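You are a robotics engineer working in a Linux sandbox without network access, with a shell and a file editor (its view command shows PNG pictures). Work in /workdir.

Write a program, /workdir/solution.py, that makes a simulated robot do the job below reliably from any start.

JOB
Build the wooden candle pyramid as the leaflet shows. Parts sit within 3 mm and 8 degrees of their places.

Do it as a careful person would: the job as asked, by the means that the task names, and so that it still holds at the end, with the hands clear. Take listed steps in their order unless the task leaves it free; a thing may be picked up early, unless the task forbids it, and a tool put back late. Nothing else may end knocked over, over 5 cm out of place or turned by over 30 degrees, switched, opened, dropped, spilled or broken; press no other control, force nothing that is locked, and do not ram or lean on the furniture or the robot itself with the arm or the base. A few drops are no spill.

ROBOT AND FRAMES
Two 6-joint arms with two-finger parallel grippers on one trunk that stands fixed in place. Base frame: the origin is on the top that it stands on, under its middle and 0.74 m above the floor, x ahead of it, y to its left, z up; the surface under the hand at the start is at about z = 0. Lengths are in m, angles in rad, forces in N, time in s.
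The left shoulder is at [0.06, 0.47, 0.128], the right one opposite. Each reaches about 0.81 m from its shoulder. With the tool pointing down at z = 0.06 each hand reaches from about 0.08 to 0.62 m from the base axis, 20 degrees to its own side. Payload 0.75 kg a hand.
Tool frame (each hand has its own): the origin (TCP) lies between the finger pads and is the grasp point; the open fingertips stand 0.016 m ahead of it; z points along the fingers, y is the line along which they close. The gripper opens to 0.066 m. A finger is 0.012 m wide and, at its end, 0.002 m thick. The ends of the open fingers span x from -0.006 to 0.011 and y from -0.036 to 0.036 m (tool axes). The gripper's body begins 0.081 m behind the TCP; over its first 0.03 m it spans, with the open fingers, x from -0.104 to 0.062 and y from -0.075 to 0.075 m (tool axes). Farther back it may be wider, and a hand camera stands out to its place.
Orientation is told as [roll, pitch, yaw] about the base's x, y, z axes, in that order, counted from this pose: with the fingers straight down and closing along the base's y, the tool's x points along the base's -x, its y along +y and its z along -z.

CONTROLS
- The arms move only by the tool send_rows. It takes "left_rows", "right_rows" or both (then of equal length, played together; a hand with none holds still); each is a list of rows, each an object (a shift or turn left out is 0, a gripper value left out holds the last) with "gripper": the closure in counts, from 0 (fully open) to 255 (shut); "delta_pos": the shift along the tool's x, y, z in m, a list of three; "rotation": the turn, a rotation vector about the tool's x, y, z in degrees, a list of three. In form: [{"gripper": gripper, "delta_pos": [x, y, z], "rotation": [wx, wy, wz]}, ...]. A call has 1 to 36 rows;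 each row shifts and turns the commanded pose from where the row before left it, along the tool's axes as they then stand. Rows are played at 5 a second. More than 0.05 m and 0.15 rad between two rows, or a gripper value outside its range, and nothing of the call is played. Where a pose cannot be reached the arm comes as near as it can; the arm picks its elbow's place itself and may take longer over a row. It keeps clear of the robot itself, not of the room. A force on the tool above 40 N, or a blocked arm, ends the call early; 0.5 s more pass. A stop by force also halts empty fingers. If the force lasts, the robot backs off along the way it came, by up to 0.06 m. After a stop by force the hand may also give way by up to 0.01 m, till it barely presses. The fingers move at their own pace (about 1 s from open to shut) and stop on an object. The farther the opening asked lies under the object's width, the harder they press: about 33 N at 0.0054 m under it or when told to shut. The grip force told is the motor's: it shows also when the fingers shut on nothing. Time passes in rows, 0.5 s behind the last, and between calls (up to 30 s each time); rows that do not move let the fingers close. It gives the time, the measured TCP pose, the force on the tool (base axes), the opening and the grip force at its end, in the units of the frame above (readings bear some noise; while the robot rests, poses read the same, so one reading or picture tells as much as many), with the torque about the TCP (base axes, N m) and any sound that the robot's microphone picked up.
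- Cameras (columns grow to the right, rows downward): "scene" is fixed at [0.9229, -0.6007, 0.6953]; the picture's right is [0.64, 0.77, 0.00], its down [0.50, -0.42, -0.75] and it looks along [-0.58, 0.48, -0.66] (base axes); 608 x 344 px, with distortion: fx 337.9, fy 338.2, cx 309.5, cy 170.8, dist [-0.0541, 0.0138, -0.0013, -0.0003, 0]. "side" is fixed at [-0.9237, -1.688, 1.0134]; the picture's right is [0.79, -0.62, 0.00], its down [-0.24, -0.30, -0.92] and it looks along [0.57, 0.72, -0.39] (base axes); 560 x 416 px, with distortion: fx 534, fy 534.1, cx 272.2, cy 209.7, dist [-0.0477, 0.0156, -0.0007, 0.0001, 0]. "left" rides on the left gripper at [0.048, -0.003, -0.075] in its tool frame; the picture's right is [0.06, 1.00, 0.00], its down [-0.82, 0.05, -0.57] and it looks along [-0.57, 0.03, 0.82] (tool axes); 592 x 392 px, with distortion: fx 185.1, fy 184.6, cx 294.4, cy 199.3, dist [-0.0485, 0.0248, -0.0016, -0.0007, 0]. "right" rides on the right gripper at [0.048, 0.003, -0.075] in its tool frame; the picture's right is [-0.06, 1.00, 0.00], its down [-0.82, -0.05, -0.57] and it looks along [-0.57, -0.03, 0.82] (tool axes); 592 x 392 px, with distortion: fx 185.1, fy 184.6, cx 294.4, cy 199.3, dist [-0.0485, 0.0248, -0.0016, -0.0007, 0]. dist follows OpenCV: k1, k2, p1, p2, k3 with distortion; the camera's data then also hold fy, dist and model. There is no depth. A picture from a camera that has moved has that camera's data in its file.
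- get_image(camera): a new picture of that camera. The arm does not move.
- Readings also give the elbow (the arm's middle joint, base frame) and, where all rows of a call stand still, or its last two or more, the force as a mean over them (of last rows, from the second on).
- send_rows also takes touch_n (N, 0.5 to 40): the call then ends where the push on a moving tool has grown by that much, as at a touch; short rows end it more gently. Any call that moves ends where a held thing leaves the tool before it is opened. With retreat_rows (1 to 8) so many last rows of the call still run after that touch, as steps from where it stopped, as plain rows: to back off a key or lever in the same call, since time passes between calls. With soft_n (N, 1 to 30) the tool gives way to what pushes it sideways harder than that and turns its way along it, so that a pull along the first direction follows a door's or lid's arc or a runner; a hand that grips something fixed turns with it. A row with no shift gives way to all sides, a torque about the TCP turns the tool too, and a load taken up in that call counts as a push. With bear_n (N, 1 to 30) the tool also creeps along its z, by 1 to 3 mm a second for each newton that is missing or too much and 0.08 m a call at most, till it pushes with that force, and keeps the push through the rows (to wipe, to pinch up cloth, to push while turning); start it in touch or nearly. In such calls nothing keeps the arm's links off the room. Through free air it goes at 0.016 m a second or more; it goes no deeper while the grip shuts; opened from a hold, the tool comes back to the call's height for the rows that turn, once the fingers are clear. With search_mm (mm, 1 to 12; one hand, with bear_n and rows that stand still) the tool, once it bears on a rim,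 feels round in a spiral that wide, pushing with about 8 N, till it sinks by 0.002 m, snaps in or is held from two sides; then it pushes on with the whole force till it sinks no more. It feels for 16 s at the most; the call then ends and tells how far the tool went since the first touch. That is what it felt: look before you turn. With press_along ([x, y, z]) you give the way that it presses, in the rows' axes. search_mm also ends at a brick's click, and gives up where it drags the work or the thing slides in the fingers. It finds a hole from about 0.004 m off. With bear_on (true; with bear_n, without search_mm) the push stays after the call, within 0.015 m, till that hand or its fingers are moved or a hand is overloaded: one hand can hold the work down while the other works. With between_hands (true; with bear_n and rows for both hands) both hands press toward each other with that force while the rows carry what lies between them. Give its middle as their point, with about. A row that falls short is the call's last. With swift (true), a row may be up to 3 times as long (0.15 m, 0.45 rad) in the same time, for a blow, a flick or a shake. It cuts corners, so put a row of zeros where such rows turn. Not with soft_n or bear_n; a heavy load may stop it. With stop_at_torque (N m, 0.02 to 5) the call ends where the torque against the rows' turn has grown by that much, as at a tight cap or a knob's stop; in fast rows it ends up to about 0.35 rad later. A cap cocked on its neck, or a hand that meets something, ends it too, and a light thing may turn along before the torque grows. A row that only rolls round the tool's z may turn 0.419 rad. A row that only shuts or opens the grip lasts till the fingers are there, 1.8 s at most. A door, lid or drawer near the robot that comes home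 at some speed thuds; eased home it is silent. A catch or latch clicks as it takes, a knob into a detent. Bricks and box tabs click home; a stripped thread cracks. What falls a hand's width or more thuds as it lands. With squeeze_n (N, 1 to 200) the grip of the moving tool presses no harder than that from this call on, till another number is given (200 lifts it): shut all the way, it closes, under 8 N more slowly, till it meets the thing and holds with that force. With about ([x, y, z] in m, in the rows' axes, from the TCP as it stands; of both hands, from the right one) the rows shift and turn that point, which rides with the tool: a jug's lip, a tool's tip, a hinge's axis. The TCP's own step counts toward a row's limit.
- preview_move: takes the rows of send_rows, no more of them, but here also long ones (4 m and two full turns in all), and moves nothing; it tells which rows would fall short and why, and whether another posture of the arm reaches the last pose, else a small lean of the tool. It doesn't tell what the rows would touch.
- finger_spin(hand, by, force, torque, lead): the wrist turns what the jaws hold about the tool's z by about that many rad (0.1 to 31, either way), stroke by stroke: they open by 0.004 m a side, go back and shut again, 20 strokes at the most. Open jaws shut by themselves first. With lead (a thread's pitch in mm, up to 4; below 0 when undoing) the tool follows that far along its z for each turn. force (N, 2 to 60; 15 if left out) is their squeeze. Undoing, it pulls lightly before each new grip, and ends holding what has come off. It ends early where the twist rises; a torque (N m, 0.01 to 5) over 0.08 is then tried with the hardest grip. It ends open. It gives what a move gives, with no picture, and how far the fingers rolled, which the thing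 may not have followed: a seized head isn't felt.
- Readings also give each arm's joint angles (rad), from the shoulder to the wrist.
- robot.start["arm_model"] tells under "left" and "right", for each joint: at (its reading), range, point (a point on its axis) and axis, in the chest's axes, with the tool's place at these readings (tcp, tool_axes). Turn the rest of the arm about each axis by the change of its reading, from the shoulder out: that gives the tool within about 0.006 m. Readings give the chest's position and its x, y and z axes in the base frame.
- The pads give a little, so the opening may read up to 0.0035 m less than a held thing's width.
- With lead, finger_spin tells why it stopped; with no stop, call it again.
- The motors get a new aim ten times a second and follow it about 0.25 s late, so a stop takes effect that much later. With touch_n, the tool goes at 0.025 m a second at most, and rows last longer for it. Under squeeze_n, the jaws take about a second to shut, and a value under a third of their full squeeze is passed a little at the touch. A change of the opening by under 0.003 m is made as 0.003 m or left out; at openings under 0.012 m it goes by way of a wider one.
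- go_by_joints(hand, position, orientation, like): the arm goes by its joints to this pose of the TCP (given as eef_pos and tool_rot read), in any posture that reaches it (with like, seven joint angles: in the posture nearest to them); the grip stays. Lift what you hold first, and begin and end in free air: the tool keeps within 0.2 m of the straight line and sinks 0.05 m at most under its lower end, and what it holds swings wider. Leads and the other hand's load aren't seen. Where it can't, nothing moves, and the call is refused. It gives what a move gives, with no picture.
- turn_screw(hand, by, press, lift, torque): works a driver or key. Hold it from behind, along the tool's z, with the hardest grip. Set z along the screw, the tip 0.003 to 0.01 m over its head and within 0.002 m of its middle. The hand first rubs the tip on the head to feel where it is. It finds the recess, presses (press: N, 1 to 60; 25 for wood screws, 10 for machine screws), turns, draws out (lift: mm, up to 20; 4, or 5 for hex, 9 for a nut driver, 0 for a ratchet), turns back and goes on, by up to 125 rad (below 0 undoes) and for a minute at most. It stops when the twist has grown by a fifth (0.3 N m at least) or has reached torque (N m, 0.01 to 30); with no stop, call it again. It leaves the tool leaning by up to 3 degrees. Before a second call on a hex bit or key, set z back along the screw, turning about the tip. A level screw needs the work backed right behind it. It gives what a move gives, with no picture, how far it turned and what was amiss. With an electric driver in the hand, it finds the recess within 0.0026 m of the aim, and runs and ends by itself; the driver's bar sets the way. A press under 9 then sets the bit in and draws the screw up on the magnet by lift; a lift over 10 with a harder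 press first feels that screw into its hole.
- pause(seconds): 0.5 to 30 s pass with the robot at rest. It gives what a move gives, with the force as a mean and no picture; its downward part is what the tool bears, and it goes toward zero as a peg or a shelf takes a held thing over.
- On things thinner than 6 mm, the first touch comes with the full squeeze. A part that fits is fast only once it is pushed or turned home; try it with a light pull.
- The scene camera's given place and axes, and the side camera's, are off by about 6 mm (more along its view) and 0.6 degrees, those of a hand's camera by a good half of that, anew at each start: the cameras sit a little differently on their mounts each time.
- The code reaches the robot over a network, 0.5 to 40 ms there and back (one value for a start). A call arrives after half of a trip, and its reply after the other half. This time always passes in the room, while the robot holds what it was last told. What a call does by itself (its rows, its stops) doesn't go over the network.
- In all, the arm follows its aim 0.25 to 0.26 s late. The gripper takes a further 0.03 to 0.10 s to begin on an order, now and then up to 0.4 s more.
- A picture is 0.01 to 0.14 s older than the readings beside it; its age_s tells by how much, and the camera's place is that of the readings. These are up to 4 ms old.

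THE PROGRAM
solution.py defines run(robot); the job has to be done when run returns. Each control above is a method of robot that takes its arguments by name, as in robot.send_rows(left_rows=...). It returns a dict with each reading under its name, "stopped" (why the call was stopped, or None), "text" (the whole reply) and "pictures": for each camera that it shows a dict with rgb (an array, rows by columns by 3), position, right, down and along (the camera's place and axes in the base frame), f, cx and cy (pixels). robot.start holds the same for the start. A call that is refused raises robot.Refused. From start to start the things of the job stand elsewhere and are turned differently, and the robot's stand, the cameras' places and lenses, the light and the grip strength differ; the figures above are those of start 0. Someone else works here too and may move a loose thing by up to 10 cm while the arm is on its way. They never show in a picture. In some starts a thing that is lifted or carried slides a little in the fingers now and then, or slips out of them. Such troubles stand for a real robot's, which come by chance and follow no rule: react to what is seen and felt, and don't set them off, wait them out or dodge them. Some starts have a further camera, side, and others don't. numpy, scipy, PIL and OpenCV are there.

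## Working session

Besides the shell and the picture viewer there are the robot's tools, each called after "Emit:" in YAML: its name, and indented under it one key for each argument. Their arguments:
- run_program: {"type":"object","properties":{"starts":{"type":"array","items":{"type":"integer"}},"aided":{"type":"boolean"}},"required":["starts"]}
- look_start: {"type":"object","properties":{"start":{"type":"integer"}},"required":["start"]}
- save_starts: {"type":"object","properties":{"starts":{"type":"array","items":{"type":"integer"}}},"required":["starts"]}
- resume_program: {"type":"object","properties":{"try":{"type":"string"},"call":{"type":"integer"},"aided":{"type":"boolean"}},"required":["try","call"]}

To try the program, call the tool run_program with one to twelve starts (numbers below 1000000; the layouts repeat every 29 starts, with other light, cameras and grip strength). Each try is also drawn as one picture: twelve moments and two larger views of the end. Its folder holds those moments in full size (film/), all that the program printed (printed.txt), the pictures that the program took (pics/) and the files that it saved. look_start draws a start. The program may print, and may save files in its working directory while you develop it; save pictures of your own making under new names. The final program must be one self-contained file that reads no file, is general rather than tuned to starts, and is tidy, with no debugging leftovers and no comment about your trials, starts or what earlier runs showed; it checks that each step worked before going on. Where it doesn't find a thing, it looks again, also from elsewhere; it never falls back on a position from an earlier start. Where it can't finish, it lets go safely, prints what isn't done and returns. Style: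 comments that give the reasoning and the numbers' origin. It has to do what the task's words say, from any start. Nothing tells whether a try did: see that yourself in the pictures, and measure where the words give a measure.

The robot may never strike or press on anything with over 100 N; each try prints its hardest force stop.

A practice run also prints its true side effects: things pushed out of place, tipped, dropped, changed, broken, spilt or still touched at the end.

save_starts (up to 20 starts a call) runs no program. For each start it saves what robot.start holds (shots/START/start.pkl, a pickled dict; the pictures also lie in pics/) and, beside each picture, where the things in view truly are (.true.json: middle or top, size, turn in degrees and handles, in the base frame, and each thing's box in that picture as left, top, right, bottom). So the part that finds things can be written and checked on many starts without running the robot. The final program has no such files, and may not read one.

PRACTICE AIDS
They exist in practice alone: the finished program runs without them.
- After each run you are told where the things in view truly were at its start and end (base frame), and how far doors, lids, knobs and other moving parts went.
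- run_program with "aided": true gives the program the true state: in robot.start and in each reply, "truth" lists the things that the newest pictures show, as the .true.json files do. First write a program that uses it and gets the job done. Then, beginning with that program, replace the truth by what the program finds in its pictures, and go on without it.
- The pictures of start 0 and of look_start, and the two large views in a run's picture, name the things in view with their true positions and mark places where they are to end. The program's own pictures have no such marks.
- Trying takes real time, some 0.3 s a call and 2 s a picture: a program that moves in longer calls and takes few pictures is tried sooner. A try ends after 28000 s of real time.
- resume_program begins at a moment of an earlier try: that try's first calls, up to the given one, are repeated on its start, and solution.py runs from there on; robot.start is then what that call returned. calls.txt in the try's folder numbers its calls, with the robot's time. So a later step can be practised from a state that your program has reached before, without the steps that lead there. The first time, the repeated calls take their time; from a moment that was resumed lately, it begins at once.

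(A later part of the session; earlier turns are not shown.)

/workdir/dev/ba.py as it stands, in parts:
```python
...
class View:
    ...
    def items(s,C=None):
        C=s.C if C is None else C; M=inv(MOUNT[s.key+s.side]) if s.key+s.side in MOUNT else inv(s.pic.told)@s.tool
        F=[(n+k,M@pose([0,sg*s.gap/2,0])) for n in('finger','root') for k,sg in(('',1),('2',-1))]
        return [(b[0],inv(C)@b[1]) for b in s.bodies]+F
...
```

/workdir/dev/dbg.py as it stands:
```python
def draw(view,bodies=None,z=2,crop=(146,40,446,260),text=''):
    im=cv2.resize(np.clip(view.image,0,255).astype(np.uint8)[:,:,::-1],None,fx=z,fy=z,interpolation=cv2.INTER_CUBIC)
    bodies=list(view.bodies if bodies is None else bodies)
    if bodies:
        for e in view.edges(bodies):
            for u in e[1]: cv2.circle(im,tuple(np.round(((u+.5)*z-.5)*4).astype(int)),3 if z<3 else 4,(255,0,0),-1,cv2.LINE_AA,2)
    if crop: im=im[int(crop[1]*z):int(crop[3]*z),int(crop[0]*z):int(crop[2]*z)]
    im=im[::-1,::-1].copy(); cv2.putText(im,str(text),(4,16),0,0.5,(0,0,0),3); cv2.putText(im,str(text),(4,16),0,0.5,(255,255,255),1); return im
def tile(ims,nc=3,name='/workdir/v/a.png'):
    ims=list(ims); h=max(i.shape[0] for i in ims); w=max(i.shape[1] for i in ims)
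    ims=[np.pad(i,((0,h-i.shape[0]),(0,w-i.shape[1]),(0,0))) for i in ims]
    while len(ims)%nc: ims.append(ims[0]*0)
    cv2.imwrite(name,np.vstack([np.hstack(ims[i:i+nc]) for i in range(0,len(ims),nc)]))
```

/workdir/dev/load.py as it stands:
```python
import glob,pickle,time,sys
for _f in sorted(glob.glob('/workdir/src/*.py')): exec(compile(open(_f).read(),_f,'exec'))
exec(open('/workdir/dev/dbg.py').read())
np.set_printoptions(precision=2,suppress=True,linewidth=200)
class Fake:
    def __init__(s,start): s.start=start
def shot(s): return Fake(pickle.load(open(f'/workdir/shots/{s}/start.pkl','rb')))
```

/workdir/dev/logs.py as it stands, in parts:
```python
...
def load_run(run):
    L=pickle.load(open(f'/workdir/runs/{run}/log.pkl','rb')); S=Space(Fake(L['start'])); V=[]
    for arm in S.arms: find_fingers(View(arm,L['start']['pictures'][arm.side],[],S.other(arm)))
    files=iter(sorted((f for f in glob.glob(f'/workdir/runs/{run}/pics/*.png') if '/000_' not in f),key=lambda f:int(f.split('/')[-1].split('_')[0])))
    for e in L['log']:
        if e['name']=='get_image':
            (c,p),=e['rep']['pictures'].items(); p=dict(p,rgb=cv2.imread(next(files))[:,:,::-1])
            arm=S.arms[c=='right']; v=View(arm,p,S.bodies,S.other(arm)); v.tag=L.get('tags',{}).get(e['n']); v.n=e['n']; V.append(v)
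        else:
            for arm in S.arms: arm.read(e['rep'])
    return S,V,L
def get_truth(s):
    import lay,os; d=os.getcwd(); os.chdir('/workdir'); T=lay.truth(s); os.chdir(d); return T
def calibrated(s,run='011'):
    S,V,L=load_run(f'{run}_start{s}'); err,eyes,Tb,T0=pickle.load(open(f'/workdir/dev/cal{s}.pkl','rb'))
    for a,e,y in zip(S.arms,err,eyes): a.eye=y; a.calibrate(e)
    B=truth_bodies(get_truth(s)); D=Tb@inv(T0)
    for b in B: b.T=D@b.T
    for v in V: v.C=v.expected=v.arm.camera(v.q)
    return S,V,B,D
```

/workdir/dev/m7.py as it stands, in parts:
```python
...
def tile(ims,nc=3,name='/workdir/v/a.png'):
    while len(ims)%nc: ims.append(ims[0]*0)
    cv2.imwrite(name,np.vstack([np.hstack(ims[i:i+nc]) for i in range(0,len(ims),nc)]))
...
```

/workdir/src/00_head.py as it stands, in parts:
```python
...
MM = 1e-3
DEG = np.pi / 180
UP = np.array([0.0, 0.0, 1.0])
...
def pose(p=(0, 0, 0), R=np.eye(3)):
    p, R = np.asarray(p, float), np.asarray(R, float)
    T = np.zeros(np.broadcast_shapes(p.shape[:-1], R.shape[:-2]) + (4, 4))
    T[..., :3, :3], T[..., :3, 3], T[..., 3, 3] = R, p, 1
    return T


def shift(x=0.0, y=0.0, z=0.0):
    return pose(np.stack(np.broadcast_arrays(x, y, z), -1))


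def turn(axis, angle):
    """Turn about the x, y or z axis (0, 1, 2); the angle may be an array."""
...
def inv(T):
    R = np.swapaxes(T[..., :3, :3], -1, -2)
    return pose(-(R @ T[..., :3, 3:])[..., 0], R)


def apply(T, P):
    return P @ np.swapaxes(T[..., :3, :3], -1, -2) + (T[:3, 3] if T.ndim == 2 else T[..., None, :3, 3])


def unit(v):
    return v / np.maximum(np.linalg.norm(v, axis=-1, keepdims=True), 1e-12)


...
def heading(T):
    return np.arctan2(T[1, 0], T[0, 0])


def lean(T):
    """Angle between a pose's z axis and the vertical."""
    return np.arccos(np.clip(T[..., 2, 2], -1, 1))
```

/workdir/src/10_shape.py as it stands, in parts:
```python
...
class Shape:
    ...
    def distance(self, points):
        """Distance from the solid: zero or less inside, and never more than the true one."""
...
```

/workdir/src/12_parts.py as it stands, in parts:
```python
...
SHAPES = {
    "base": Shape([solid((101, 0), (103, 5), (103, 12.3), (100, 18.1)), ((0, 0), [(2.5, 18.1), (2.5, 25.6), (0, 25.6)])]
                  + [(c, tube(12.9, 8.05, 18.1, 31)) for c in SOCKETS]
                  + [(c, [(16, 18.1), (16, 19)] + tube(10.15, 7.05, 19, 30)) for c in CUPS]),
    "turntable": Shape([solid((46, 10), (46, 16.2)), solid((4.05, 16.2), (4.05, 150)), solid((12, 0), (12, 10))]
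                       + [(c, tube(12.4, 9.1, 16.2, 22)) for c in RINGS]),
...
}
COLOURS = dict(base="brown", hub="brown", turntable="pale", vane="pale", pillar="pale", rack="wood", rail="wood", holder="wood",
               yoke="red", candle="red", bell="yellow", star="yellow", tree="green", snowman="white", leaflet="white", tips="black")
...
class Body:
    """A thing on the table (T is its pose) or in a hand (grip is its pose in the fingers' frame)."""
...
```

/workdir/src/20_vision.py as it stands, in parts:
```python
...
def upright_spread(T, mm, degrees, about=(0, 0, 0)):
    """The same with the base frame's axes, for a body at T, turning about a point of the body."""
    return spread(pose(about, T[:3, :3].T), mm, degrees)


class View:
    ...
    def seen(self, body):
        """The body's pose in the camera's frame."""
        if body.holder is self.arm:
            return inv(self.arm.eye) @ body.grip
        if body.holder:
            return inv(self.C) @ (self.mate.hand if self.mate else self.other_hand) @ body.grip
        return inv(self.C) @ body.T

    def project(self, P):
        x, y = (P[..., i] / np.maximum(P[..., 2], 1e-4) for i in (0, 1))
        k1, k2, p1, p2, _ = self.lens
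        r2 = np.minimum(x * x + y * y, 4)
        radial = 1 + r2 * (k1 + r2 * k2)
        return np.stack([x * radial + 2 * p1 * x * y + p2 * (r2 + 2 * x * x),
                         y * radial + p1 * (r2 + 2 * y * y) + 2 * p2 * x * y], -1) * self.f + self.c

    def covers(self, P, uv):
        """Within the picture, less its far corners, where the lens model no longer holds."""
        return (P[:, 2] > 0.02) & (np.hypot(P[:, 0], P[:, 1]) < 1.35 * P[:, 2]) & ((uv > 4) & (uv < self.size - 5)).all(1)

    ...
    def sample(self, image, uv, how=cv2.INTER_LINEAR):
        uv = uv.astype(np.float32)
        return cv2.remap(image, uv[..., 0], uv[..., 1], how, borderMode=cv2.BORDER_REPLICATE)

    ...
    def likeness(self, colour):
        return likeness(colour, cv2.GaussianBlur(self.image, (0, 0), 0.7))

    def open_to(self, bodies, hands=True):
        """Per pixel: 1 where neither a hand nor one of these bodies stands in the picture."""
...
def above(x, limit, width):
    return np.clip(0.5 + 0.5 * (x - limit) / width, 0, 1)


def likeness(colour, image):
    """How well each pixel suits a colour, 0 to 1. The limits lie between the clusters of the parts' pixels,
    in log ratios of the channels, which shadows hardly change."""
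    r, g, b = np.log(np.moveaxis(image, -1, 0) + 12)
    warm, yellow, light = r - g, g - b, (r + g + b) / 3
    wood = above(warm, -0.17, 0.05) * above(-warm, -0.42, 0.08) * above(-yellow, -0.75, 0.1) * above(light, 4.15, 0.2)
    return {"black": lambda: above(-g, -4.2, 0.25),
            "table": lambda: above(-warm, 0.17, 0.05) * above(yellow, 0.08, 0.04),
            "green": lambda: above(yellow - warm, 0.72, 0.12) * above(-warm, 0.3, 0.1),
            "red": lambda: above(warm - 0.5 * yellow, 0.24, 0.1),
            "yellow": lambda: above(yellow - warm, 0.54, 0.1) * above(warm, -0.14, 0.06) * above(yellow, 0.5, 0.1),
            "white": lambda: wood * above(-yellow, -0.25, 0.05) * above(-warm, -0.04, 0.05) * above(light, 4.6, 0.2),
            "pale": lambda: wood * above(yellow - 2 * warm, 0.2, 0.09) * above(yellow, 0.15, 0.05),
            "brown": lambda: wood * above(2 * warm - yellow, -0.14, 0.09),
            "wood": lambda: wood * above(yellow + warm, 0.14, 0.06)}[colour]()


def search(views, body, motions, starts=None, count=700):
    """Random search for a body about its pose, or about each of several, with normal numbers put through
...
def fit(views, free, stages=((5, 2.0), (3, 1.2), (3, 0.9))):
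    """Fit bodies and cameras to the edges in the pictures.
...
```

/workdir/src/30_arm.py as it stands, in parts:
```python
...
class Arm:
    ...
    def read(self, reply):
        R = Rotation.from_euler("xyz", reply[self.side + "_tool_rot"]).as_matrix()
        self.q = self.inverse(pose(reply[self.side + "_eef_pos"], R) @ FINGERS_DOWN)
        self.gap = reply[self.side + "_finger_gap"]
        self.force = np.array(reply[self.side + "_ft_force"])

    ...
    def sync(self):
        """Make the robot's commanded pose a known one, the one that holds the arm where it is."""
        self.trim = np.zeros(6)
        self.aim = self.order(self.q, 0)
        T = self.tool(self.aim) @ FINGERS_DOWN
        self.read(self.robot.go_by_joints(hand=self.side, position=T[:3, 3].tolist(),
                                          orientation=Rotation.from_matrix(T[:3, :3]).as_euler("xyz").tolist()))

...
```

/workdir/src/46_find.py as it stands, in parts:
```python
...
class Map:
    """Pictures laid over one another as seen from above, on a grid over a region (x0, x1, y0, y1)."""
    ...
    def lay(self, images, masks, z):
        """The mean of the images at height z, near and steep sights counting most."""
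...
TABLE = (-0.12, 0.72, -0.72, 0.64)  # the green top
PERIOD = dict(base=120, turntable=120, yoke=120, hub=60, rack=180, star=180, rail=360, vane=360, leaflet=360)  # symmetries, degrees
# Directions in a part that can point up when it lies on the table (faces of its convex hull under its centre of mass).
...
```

```bash
cd /workdir; cat > /tmp/e6.py <<'E'
exec(open('/workdir/dev/logs.py').read())
for s in range(29):
    print(s,' '.join('z%.0f/t%.0f'%(t['centre'][2]*1e3,t['tilt']) for t in get_truth(s) if 'vane' in t['name']),end=' | ')
E
python3 /tmp/e6.py
cat > /tmp/e7.py <<'E'
exec(open('/workdir/dev/logs.py').read())
ims=[]
for s in range(29):
    im=cv2.imread(f'/workdir/shots/{s}/pics/000_scene.png'); import json; J=json.load(open(f'/workdir/shots/{s}/pics/000_scene.json'))
    p=shot(s).start['pictures']['scene']; R=np.array([p['right'],p['down'],p['along']]); 
    X,Y=np.meshgrid(np.arange(0.68,0.15,-0.002),np.arange(0.05,-0.6,-0.002),indexing='ij'); P=(np.dstack([X,Y,0*X+0.015])-p['position'])@R.T
    x,y=P[...,0]/P[...,2],P[...,1]/P[...,2]; r2=x*x+y*y; k=1+p['dist'][0]*r2+p['dist'][1]*r2*r2
    o=cv2.remap(im,(x*k*p['f']+p['cx']).astype(np.float32),(y*k*p['fy']+p['cy']).astype(np.float32),cv2.INTER_CUBIC); cv2.putText(o,str(s),(3,18),0,0.6,(0,0,255),2); ims.append(o)
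tile(ims,6)
E
python3 /tmp/e7.py
```

```text
0 z24/t0 z26/t0 z11/t85 z11/t85 | 1 z24/t0 z11/t85 z11/t85 z11/t85 | 2 z24/t0 z26/t0 z26/t0 z11/t85 | 3 z24/t0 z11/t85 z11/t85 z11/t85 | 4 z24/t0 z11/t85 z11/t85 z20/t28 | 5 z24/t0 z26/t0 z26/t0 z11/t85 | 6 z24/t0 z26/t0 z27/t6 z11/t85 | 7 z24/t0 z26/t0 z11/t85 z11/t85 | 8 z24/t0 z11/t85 z11/t85 z11/t85 | 9 z24/t0 z26/t0 z26/t0 z20/t28 | 10 z24/t0 z11/t85 z11/t85 z11/t85 | 11 z24/t0 z11/t85 z11/t85 z11/t85 | 12 z24/t0 z27/t6 z11/t85 z11/t85 | 13 z24/t0 z11/t85 z26/t0 z11/t85 | 14 z24/t0 z11/t85 z11/t85 z11/t85 | 15 z24/t0 z26/t0 z11/t85 z11/t85 | 16 z24/t0 z11/t85 z11/t85 z11/t85 | 17 z24/t0 z26/t0 z11/t85 z11/t85 | 18 z24/t0 z11/t85 z11/t85 z11/t85 | 19 z24/t0 z27/t5 z11/t85 z26/t0 | 20 z24/t0 z11/t85 z11/t85 z26/t0 | 21 z24/t0 z26/t0 z26/t0 z11/t85 | 22 z24/t0 z11/t85 z27/t6 z11/t85 | 23 z24/t0 z11/t85 z28/t23 z11/t85 | 24 z24/t0 z26/t0 z11/t85 z11/t85 | 25 z24/t0 z11/t85 z11/t85 z27/t4 | 26 z24/t0 z26/t0 z11/t85 z12/t16 | 27 z24/t0 z11/t85 z11/t85 z21/t30 | 28 z24/t0 z11/t85 z26/t0 z11/t85 | 
```

View /workdir/v/a.png

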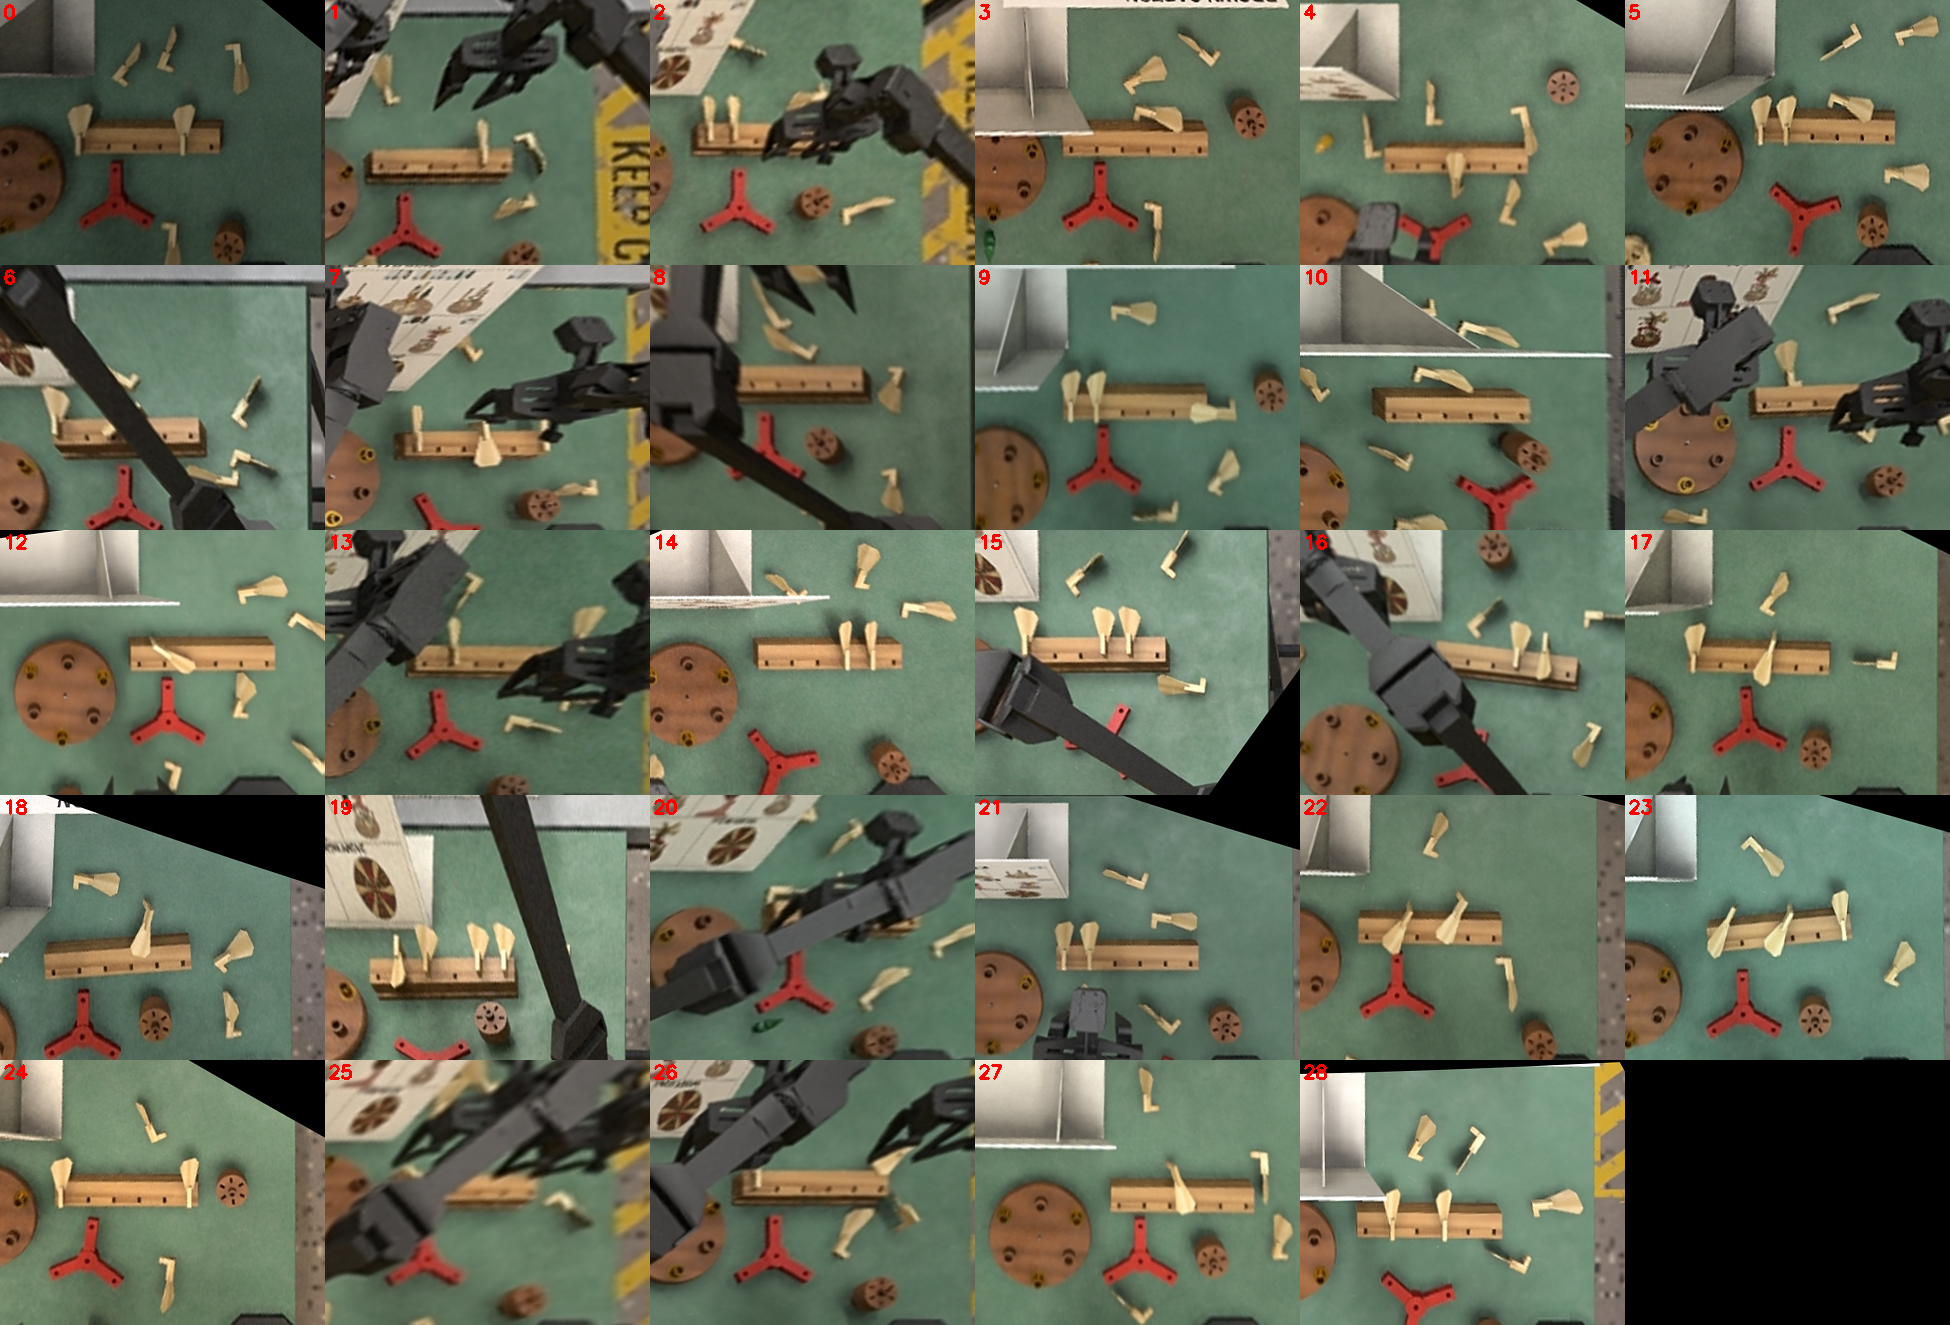

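```bash
cd /workdir; cat > /tmp/e8.py <<'E'
exec(open('/workdir/dev/logs.py').read())
ims=[]
for s,(x,y) in ((4,(.363,-.248)),(6,(.305,-.251)),(7,(.314,-.255)),(12,(.406,-.345)),(2,(.407,-.202))):
    S,V,B,D=calibrated(s); M=Map(V,(x-.12,x+.14,y-.22,y+.22)); masks=[v.open_to([]) for v in V]; z=0.035
    rgb=np.dstack([M.lay([v.image[...,k].copy() for v in V],masks,z) for k in(2,1,0)])
    def ft(v,f):
        r,g,b=np.log(np.moveaxis(cv2.GaussianBlur(v.image,(0,0),.7),-1,0)+12); return f(r-g,g-b,(r+g+b)/3)
    a=M.lay([v.likeness('pale') for v in V],masks,z)
    b=M.lay([ft(v,lambda w,y,l:above(w,-.17,.05)*above(-w,-.07,.05)*above(l,4.4,.2)) for v in V],masks,z)
    c=M.lay([ft(v,lambda w,y,l:above(w,-.17,.05)*above(y-2*w,.1,.2)*above(-w,-.12,.06)) for v in V],masks,z)
    for im in (rgb,np.dstack([a]*3)*255,np.dstack([b]*3)*255,np.dstack([c]*3)*255):
        ims.append(cv2.resize(np.clip(im,0,255).astype(np.uint8)[::-1,::-1],None,fx=2.5,fy=2.5))
tile(ims,4)
E
python3 /tmp/e8.py
```

```text
(no output)
```

View /workdir/v/a.png

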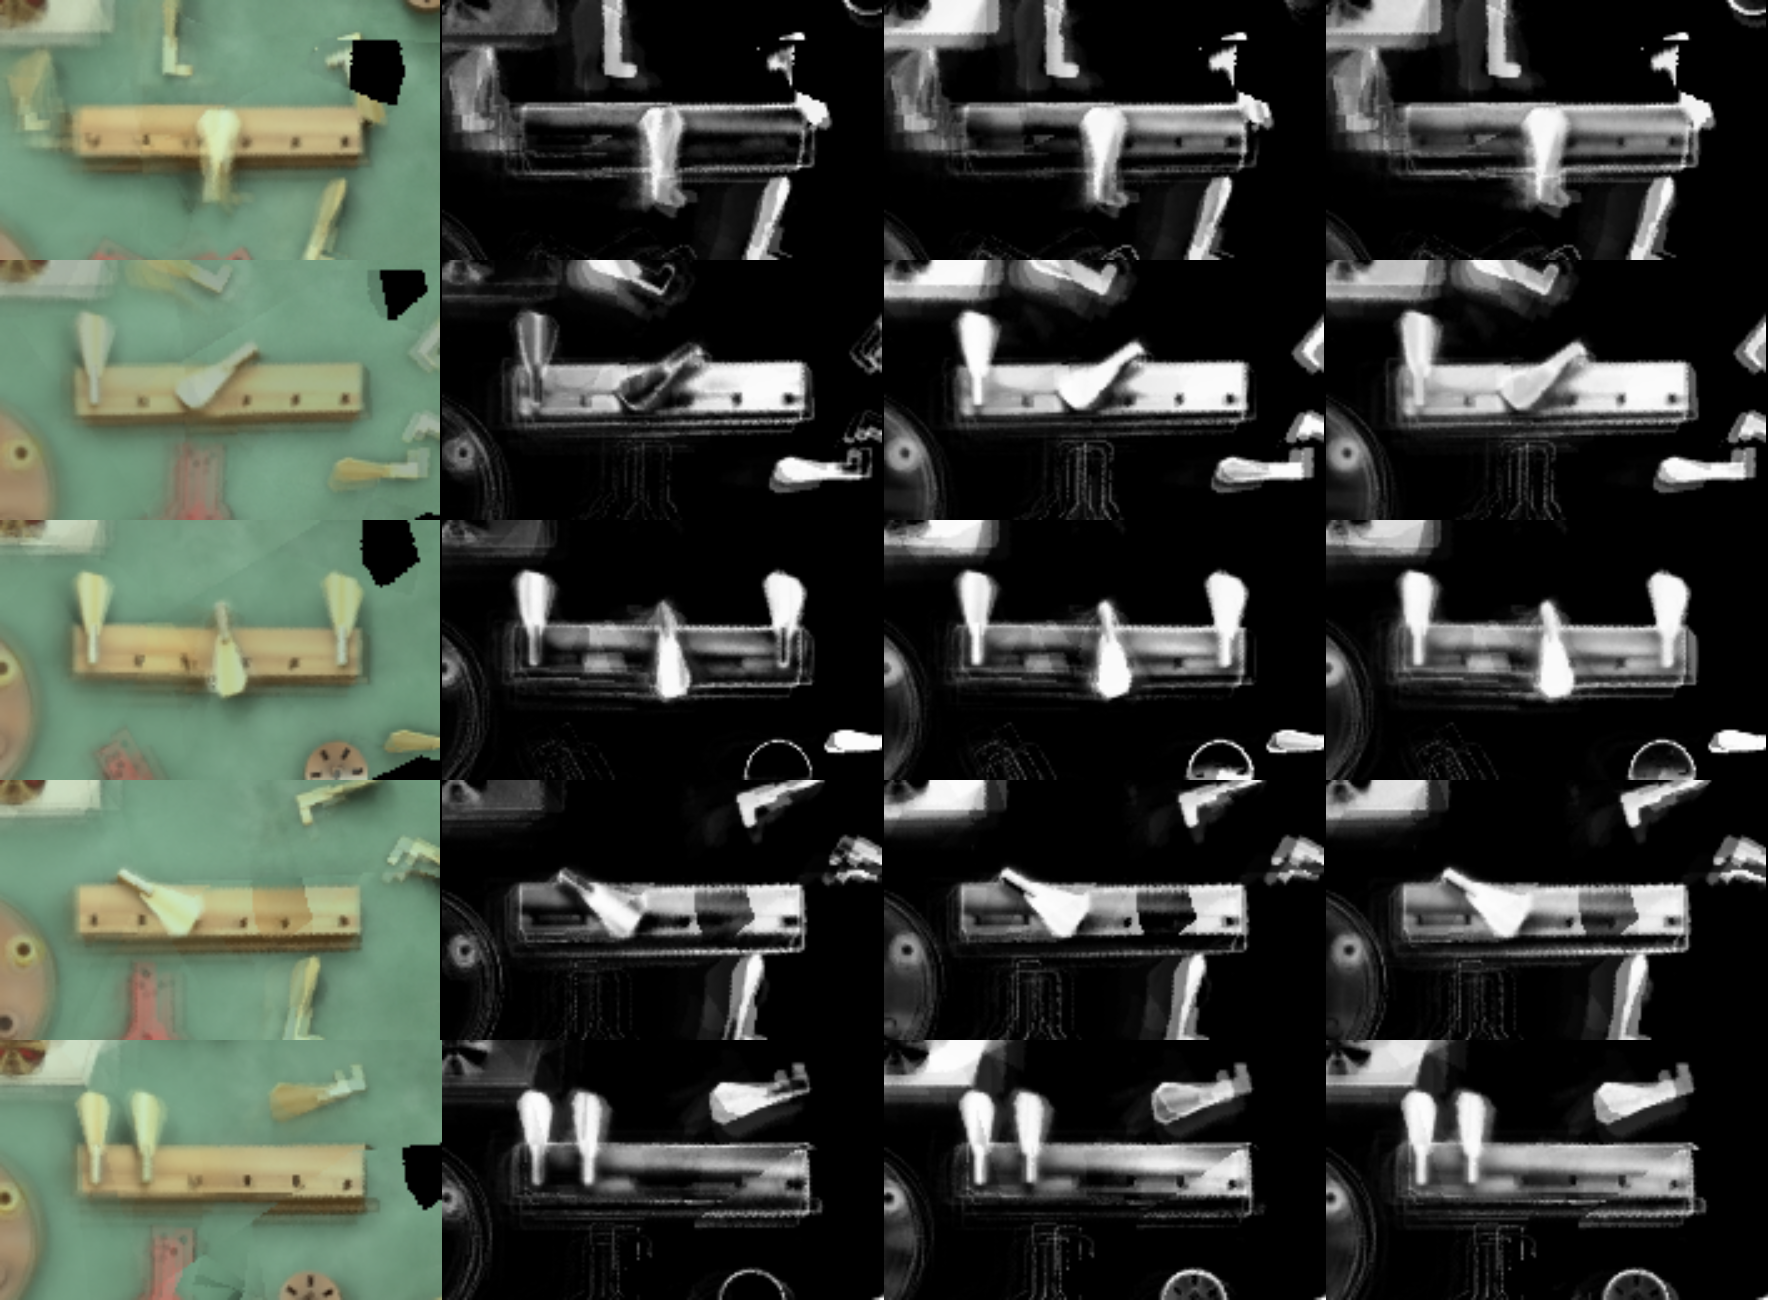

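```bash
cd /workdir; python3 - <<'E'
p='/workdir/src/20_vision.py'; s=open(p).read()
s=s.replace('''            "brown": lambda''','''            "birch": lambda: wood * above(-warm, -0.13, 0.13),
            "brown": lambda''')
open(p,'w').write(s)
p='/workdir/src/12_parts.py'; s=open(p).read()
s=s.replace('vane="pale"','vane="birch"'); open(p,'w').write(s)
p='/workdir/src/46_find.py'; s=open(p).read()
s=s[:s.index("TABLE = ")]+'''TABLE = (-0.14, 0.74, -0.74, 0.68)  # holds the green top
PERIOD = dict(base=120, turntable=120, yoke=120, hub=60, rack=180, star=180, rail=360, vane=360, leaflet=360)  # symmetries, degrees
# Directions in a part that can point up when it has fallen (faces of its convex hull under its centre of mass).
FALLEN = dict(vane=[(0, 0.22, -0.97), (0, 0.71, -0.71), (-0.19, -0.68, 0.71)], tree=[(0.97, 0, -0.25)], snowman=[(1, 0, -0.1)],
              bell=[(1, 0, -0.12)], pillar=[(1, 0, 0)], candle=[(1, 0, 0)], star=[(0, 1, 0)], yoke=[(0, 0, -1)],
              hub=[(0.6, 0, 0.8), (1, 0, 0), (0.4, 0, -0.9)], turntable=[(0.28, 0, 0.96), (0.95, 0, -0.3)])


def resting(kind, up, raised=0.0):
    """The pose in which a part lies on the table with this direction of its own pointing up."""
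    R = Rotation.align_vectors([UP], [unit(np.array(up, float))])[0].as_matrix()
    middle = R @ SHAPES[kind].middle * (kind == "vane" or up[2] < 1)
    return pose((-middle[0], -middle[1], raised - (SHAPES[kind].surface @ R[2]).min()), R)


def rests(kind, fallen=False):
    """How a part may be found. Vanes lie on either side, stand in or across the rail, or lean on it."""
    if kind == "vane":
        usual = [resting(kind, up) for up in ((0.16, -0.98, 0.09), (0.18, 0.98, 0), (0.35, 0, 0.94), (-0.2, 0, 0.98))]
        usual.append(resting(kind, UP, 8 * MM))
    else:
        usual = [np.eye(4)]
    return usual + [resting(kind, up) for up in FALLEN.get(kind, ()) if fallen]


def stencil(points):
    """Per layer of 10 mm, the weights that compare a footprint with the 5 mm around it."""
    points = points[points[:, 2] < 55 * MM]
    half = int(np.abs(points[:, :2]).max() / Map.CELL) + 5
    layer = np.zeros((2 * half + 1, 2 * half + 1), np.uint8)
    i, j = np.round(points[:, :2] / Map.CELL).astype(int).T + half
    np.maximum.at(layer, (i, j), 1 + np.clip(points[:, 2] / (10 * MM), 0, 4).astype(np.uint8))
    layer = cv2.morphologyEx(layer, cv2.MORPH_CLOSE, np.ones((3, 3)))
    near, wide = (cv2.dilate(layer, cv2.getStructuringElement(cv2.MORPH_ELLIPSE, (k, k))) for k in (3, 7))
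    ring = wide * (near == 0)
    return {(10 * k - 5) * MM: ((layer == k) / np.count_nonzero(layer) - 0.8 * (ring == k) / np.count_nonzero(ring)).astype(np.float32)
            for k in np.unique(layer[layer > 0]).tolist()}


class Finder:
    """Finds things in a set of views: by colour and footprint in the map, then by their edges in the best views."""

    SURE = 1.12  # search score plus share of edges found: over 1.2 on the right thing, under 1 on others

    def __init__(self, views, region, known):
        self.views, self.map, self.known = views, Map(views, region), []
        self.masks = [view.open_to([]) for view in views]
        self.likeness = {}
        green = self.map.lay([view.likeness("table") for view in views], self.masks, 0.0) > 0.6
        cells = np.argwhere(cv2.morphologyEx(green.astype(np.uint8), cv2.MORPH_OPEN, np.ones((9, 9))))
        top = np.zeros(green.shape, np.uint8)
        if len(cells):
            cv2.fillConvexPoly(top, np.round(cv2.boxPoints(cv2.minAreaRect(cells[:, ::-1].astype(np.float32)))).astype(np.int32), 1)
        self.on_table = cv2.erode(top, np.ones((9, 9))) > 0
        for body in known:
            self.accept(body)

    def accept(self, body):
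        """Count a body as explained. The rail stays in the pictures, since vanes lie on it."""
        self.known.append(body)
        if body.kind != "rail":
            self.masks = [mask * view.open_to([body], hands=False) for mask, view in zip(self.masks, self.views)]

    def peaks(self, kind, rests, count):
        """The poses at which the part's footprint suits the map best."""
        colour, layers, shape = COLOURS[kind], {}, SHAPES[kind]
        if colour not in self.likeness:
            self.likeness[colour] = [view.likeness(colour).astype(np.float16) for view in self.views]
        step = min(15, np.degrees(8 * MM / shape.radius))
        poses = [turn(2, a * DEG) @ rest for rest in rests
                 for a in ((-4, 0, 4) if kind == "leaflet" else np.arange(0, 360 if lean(rest) > 0.05 else PERIOD.get(kind, 1), step))]
        best, which = np.full(self.map.x.shape, -1.0, np.float32), np.zeros(self.map.x.shape, int)
        for k, T in enumerate(poses):
            score = 0
            for z, weights in stencil(apply(T, shape.surface)).items():
                if z not in layers:
                    layers[z] = self.map.lay(self.likeness[colour], self.masks, z)
                score = score + cv2.filter2D(layers[z], -1, weights, borderType=cv2.BORDER_CONSTANT)
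            which[score > best], best = k, np.maximum(best, score)
        best[~self.on_table] = -1
        while count and best.max() > 0.1:
            at, count = np.unravel_index(best.argmax(), best.shape), count - 1
            yield shift(self.map.x[at], self.map.y[at]) @ poses[which[at]]
            best[np.hypot(self.map.x - self.map.x[at], self.map.y - self.map.y[at]) < max(0.02, 0.6 * shape.radius)] = -1

    def best_views(self, body, count=5):
        """The views that show most of the body, nearest first."""
        worth = []
        for view, mask in zip(self.views, self.masks):
            P = apply(view.seen(body), body.shape.skin[::1 + len(body.shape.skin) // 40])
            uv = view.project(P)
            worth.append((view.covers(P, uv) * view.sample(mask, uv[None])[0]).mean() ** 2 / np.linalg.norm(P.mean(0)))
        return [self.views[k] for k in np.argsort(worth)[::-1][:count] if worth[k] > 0.3]

    def verify(self, kind, seeds):
        """Fit a part from the best of these poses. Returns how well it suits the pictures, and the body."""
        body = Body(kind, seeds[0])
        views = self.best_views(body)
        if not views:
            return 0.0, body
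        for view in views:
            view.bodies, view.C = self.known, view.expected
        search(views, body, looseness(body, 5, 8), seeds, 300)
        score = search(views, body, looseness(body, 2, 4), count=300)[0][0]
        return score + fit(views, {body: looseness(body, 3, 5)})[body][0], body

    def seeds(self, kind, T):
        """T and the poses that have much the same footprint."""
        middle = pose(SHAPES[kind].middle)
        if kind == "vane":
            centre = T @ middle
            level = pose(centre[:3, 3] * [1, 1, 0]) @ turn(2, heading(T))
            return [T] + [level @ turn(2, way - heading(rest)) @ rest for rest in rests(kind) for way in (0, np.pi)]
        if lean(T) > 1:
            return [T, T @ middle @ turn(0, np.pi) @ inv(middle)]
        steps = {"rail": 180, "rack": 180, "base": 15, "turntable": 15, "hub": 15, "star": 30}.get(kind)
        return [T @ middle @ turn(2, a * DEG) @ inv(middle) for a in range(0, PERIOD[kind], steps)] if steps else [T]

    def find(self, kind, count=1, fallen=False):
        """Up to `count` parts of a kind that are not known yet."""
        found = []
        for T in self.peaks(kind, rests(kind, fallen), 2 * count + 6):
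            score, body = self.verify(kind, self.seeds(kind, T))
            LOG.append((kind, score, body))
            skin = apply(body.T, body.shape.skin)
            if score > self.SURE and all((b.shape.distance(apply(inv(b.place), skin)) < MM).mean() < 0.25 for b in self.known):
                self.accept(body)
                found.append(body)
                if len(found) == count:
                    break
        return found


def looseness(body, mm, degrees):
    """The spread of a body on the table: one that stands can only slide and turn."""
    if body.kind == "vane" or lean(body.T) > 0.1:
        return upright_spread(body.T, mm, degrees, body.shape.middle)
    degrees = min(degrees, np.degrees(2 * mm * MM / body.shape.radius))
    return upright_spread(body.T, (mm, mm, 0.5), (0.3, 0.3, degrees if body.kind in PERIOD else 0.01))
'''
open(p,'w').write(s)
E
echo "LOG=[]" >> dev/load.py
cat > /tmp/e5.py <<'E'
exec(open('/workdir/dev/logs.py').read())
ims=[]
for s in map(int,sys.argv[1:]):
    S,V,B,D=calibrated(s); t=time.time(); F=Finder(V,TABLE,[]); print('start',s,end=': '); LOG.clear()
    for kind in('base','rack','rail','leaflet','turntable','yoke','hub','holder','tree','bell','vane','snowman'):
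        tb=[b for b in B if b.kind==kind]; LOG.clear()
        f=F.find(kind,6 if kind=='vane' else 1)
        print(kind[:4],' '.join('%.2f%s'%(sc,'*' if b in f else '') for k,sc,b in LOG),'(%.0f)'%(np.linalg.norm(f[0].T[:2,3]-tb[0].T[:2,3])*1e3) if tb and f else '',end='; ')
        if kind=='rack':
            for x,k in((.03,'pillar'),(-.03,'candle')):
                for b in B:
                    if b.kind==k: F.accept(b)
        if kind=='holder': F.accept(Body('star',f[0].T@shift(z=.0043)))
    print('%.0fs'%(time.time()-t))
    for b in F.known:
        if b.kind=='vane':
            F.masks=[v.open_to([]) for v in V]; v=F.best_views(b)[0]; v.bodies=F.known; u=v.project(apply(v.seen(b),b.shape.middle[None]))[0]; u=np.clip(u,55,v.size-55)
            ims.append(draw(v,[b],2.7,(u[0]-55,u[1]-55,u[0]+55,u[1]+55),f'{s} z{b.T[2,3]*1e3:.0f} t{lean(b.T)/DEG:.0f}'))
    while len(ims)%6: ims.append(ims[0]*0)
tile(ims,6,f'/workdir/v/a{sys.argv[1]}.png')
E
(python3 /tmp/e5.py 1 2 3 4 > /tmp/o1.txt 2>&1 &  python3 /tmp/e5.py 5 6 7 12 > /tmp/o2.txt 2>&1; wait); cat /tmp/o1.txt /tmp/o2.txt
```

```text
start 1: base 1.46* (0); rack 1.44* (1); rail 1.91* ; leaf 2.07* ; turn 1.79* (1); yoke 1.84* (0); hub 1.53* (1); hold 1.41* ; tree 1.42* (1); bell 1.41* (2); vane 1.66* 1.50* 1.80* 1.79* 1.61* 1.79* ; snow 0.52 0.51 0.35 0.33 0.43 0.40 0.38 0.39 ; 18s
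start 2: base 1.46* (0); rack 1.52* (2); rail 1.88* ; leaf 1.97* ; turn 1.79* (4); yoke 1.85* (1); hub 1.55* (3); hold 1.51* ; tree 1.69* (4); bell 1.64* (2); vane 1.92* 1.85* 1.70* 1.83* 1.89* 1.52* ; snow 0.43 0.55 0.46 0.49 0.49 0.47 0.52 0.43 ; 17s
start 3: base 1.43* (0); rack 1.42* (1); rail 2.03* ; leaf 2.18* ; turn 1.73* (1); yoke 1.87* (1); hub 1.52* (3); hold 1.48* ; tree 1.42* (1); bell 1.67* (0); vane 1.71* 1.89* 1.91* 1.84* 1.80* 1.81* ; snow 0.49 0.43 0.44 0.38 0.47 0.47 0.47 0.46 ; 17s
start 4: base 1.41* (0); rack 1.56* (1); rail 1.76* ; leaf 2.02* ; turn 1.81* (0); yoke 1.81* (1); hub 1.24* (3); hold 1.53* ; tree 1.30* (1); bell 1.58* (1); vane 1.86* 1.77* 1.74* 0.41 1.72* 0.55 0.36 0.51 0.54 0.50 0.67 0.83 0.48 1.33* 0.65 1.26 1.02 1.51 ; snow 0.41 0.54 0.45 0.47 0.51 0.99 0.52 0.47 ; 21s
start 5: base 1.46* (0); rack 1.36* (2); rail 1.70* ; leaf 2.02* ; turn 1.78* (2); yoke 1.90* (1); hub 1.62* (2); hold 1.45* ; tree 1.73* (2); bell 1.57* (2); vane 1.89* 1.74* 1.62* 1.76* 1.86* 0.59 1.61* ; snow 0.54 0.41 1.29* (2); 18s
start 6: base 1.37* (0); rack 1.38* (2); rail 1.59* ; leaf 1.79* ; turn 1.70* (2); yoke 1.59* (1); hub 1.50* (2); hold 1.56* ; tree 1.47* (2); bell 1.20* (4); vane 1.66* 1.54* 1.53* 1.50* 1.54* 0.88 0.37 0.58 0.52 1.23 0.50 1.61* ; snow 0.40 0.44 0.48 0.49 0.52 0.43 0.43 0.42 ; 18s
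start 7: base 1.39* (0); rack 1.38* (1); rail 1.50* ; leaf 1.97* ; turn 1.57* (1); yoke 1.78* (1); hub 1.43* (0); hold 1.43* ; tree 0.66 1.36* (3); bell 0.00 0.11 0.78 0.92 0.21 0.20 0.15 0.74 ; vane 1.65* 1.71* 1.84* 1.63* 1.80* 0.31 0.42 0.55 0.84 1.72* ; snow 0.44 0.43 0.30 0.47 0.42 0.47 0.44 0.35 ; 19s
start 12: base 1.47* (0); rack 1.36* (1); rail 1.81* ; leaf 1.99* ; turn 1.74* (1); yoke 1.83* (0); hub 1.54* (1); hold 1.39* ; tree 1.69* (4); bell 1.55* (1); vane 1.90* 1.57* 1.52* 1.55* 1.72* 0.58 0.65 0.65 1.75* ; snow 0.43 0.43 0.53 1.05 0.49 0.48 0.48 0.52 ; 19s
```

View /workdir/v/a5.png

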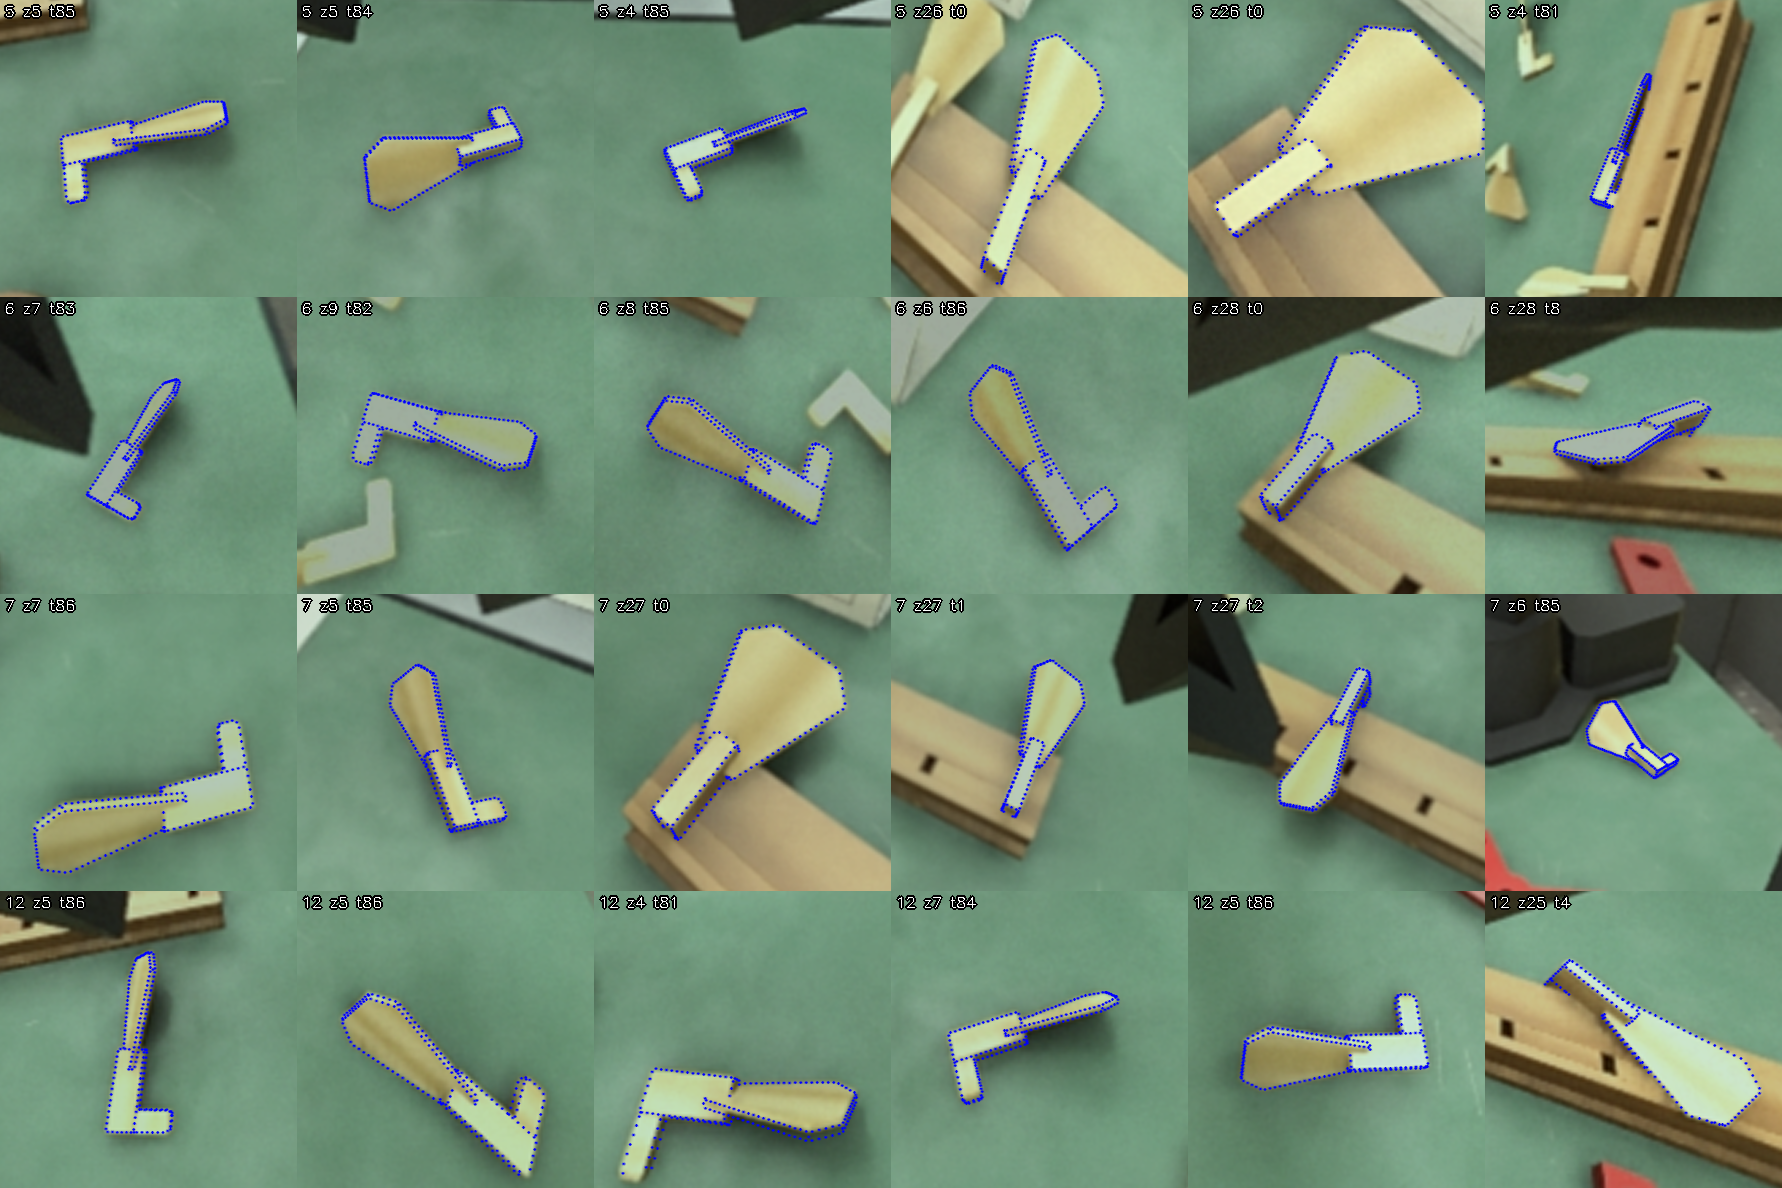

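```bash
cd /workdir; cat > /tmp/e9.py <<'E'
exec(open('/workdir/dev/logs.py').read())
ims=[]
for s,k in [(s,'snowman') for s in (1,2,3,4,6,7)]+[(7,'bell')]:
    S,V,B,D=calibrated(s); F=Finder(V,(0,.1,0,.1),[]); b=[b for b in B if b.kind==k][0]
    vs=F.best_views(b,3)
    for v in vs:
        u=v.project(apply(v.seen(b),b.shape.middle[None]))[0]; u=np.clip(u,30,v.size-30); c=np.round([u[0]-30,u[1]-30,u[0]+30,u[1]+30]).astype(int)
        ims.append(draw(v,[],3,c,f'{s} {b.T[0,3]:.2f} {b.T[1,3]:.2f}')); l=v.likeness(COLOURS[k])[c[1]:c[3],c[0]:c[2]][::-1,::-1]; ims.append(cv2.resize(np.dstack([l*255]*3).astype(np.uint8),None,fx=3,fy=3))
    while len(ims)%6: ims.append(ims[0]*0)
tile(ims,6)
E
python3 /tmp/e9.py
```

```text
Traceback (most recent call last):
  File "/tmp/e9.py", line 8, in <module>
    ims.append(draw(v,[],3,c,f'{s} {b.T[0,3]:.2f} {b.T[1,3]:.2f}')); l=v.likeness(COLOURS[k])[c[1]:c[3],c[0]:c[2]][::-1,::-1]; ims.append(cv2.resize(np.dstack([l*255]*3).astype(np.uint8),None,fx=3,fy=3))
               ~~~~^^^^^^^^^^^^^^^^^^^^^^^^^^^^^^^^^^^^^^^^^^^^^^^
  File "<string>", line 7, in draw
ValueError: The truth value of an array with more than one element is ambiguous. Use a.any() or a.all()
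```

```bash
cd /workdir; sed -i 's/    if crop: im/    if crop is not None: im/' dev/dbg.py; python3 /tmp/e9.py
```

```text
(no output)
```

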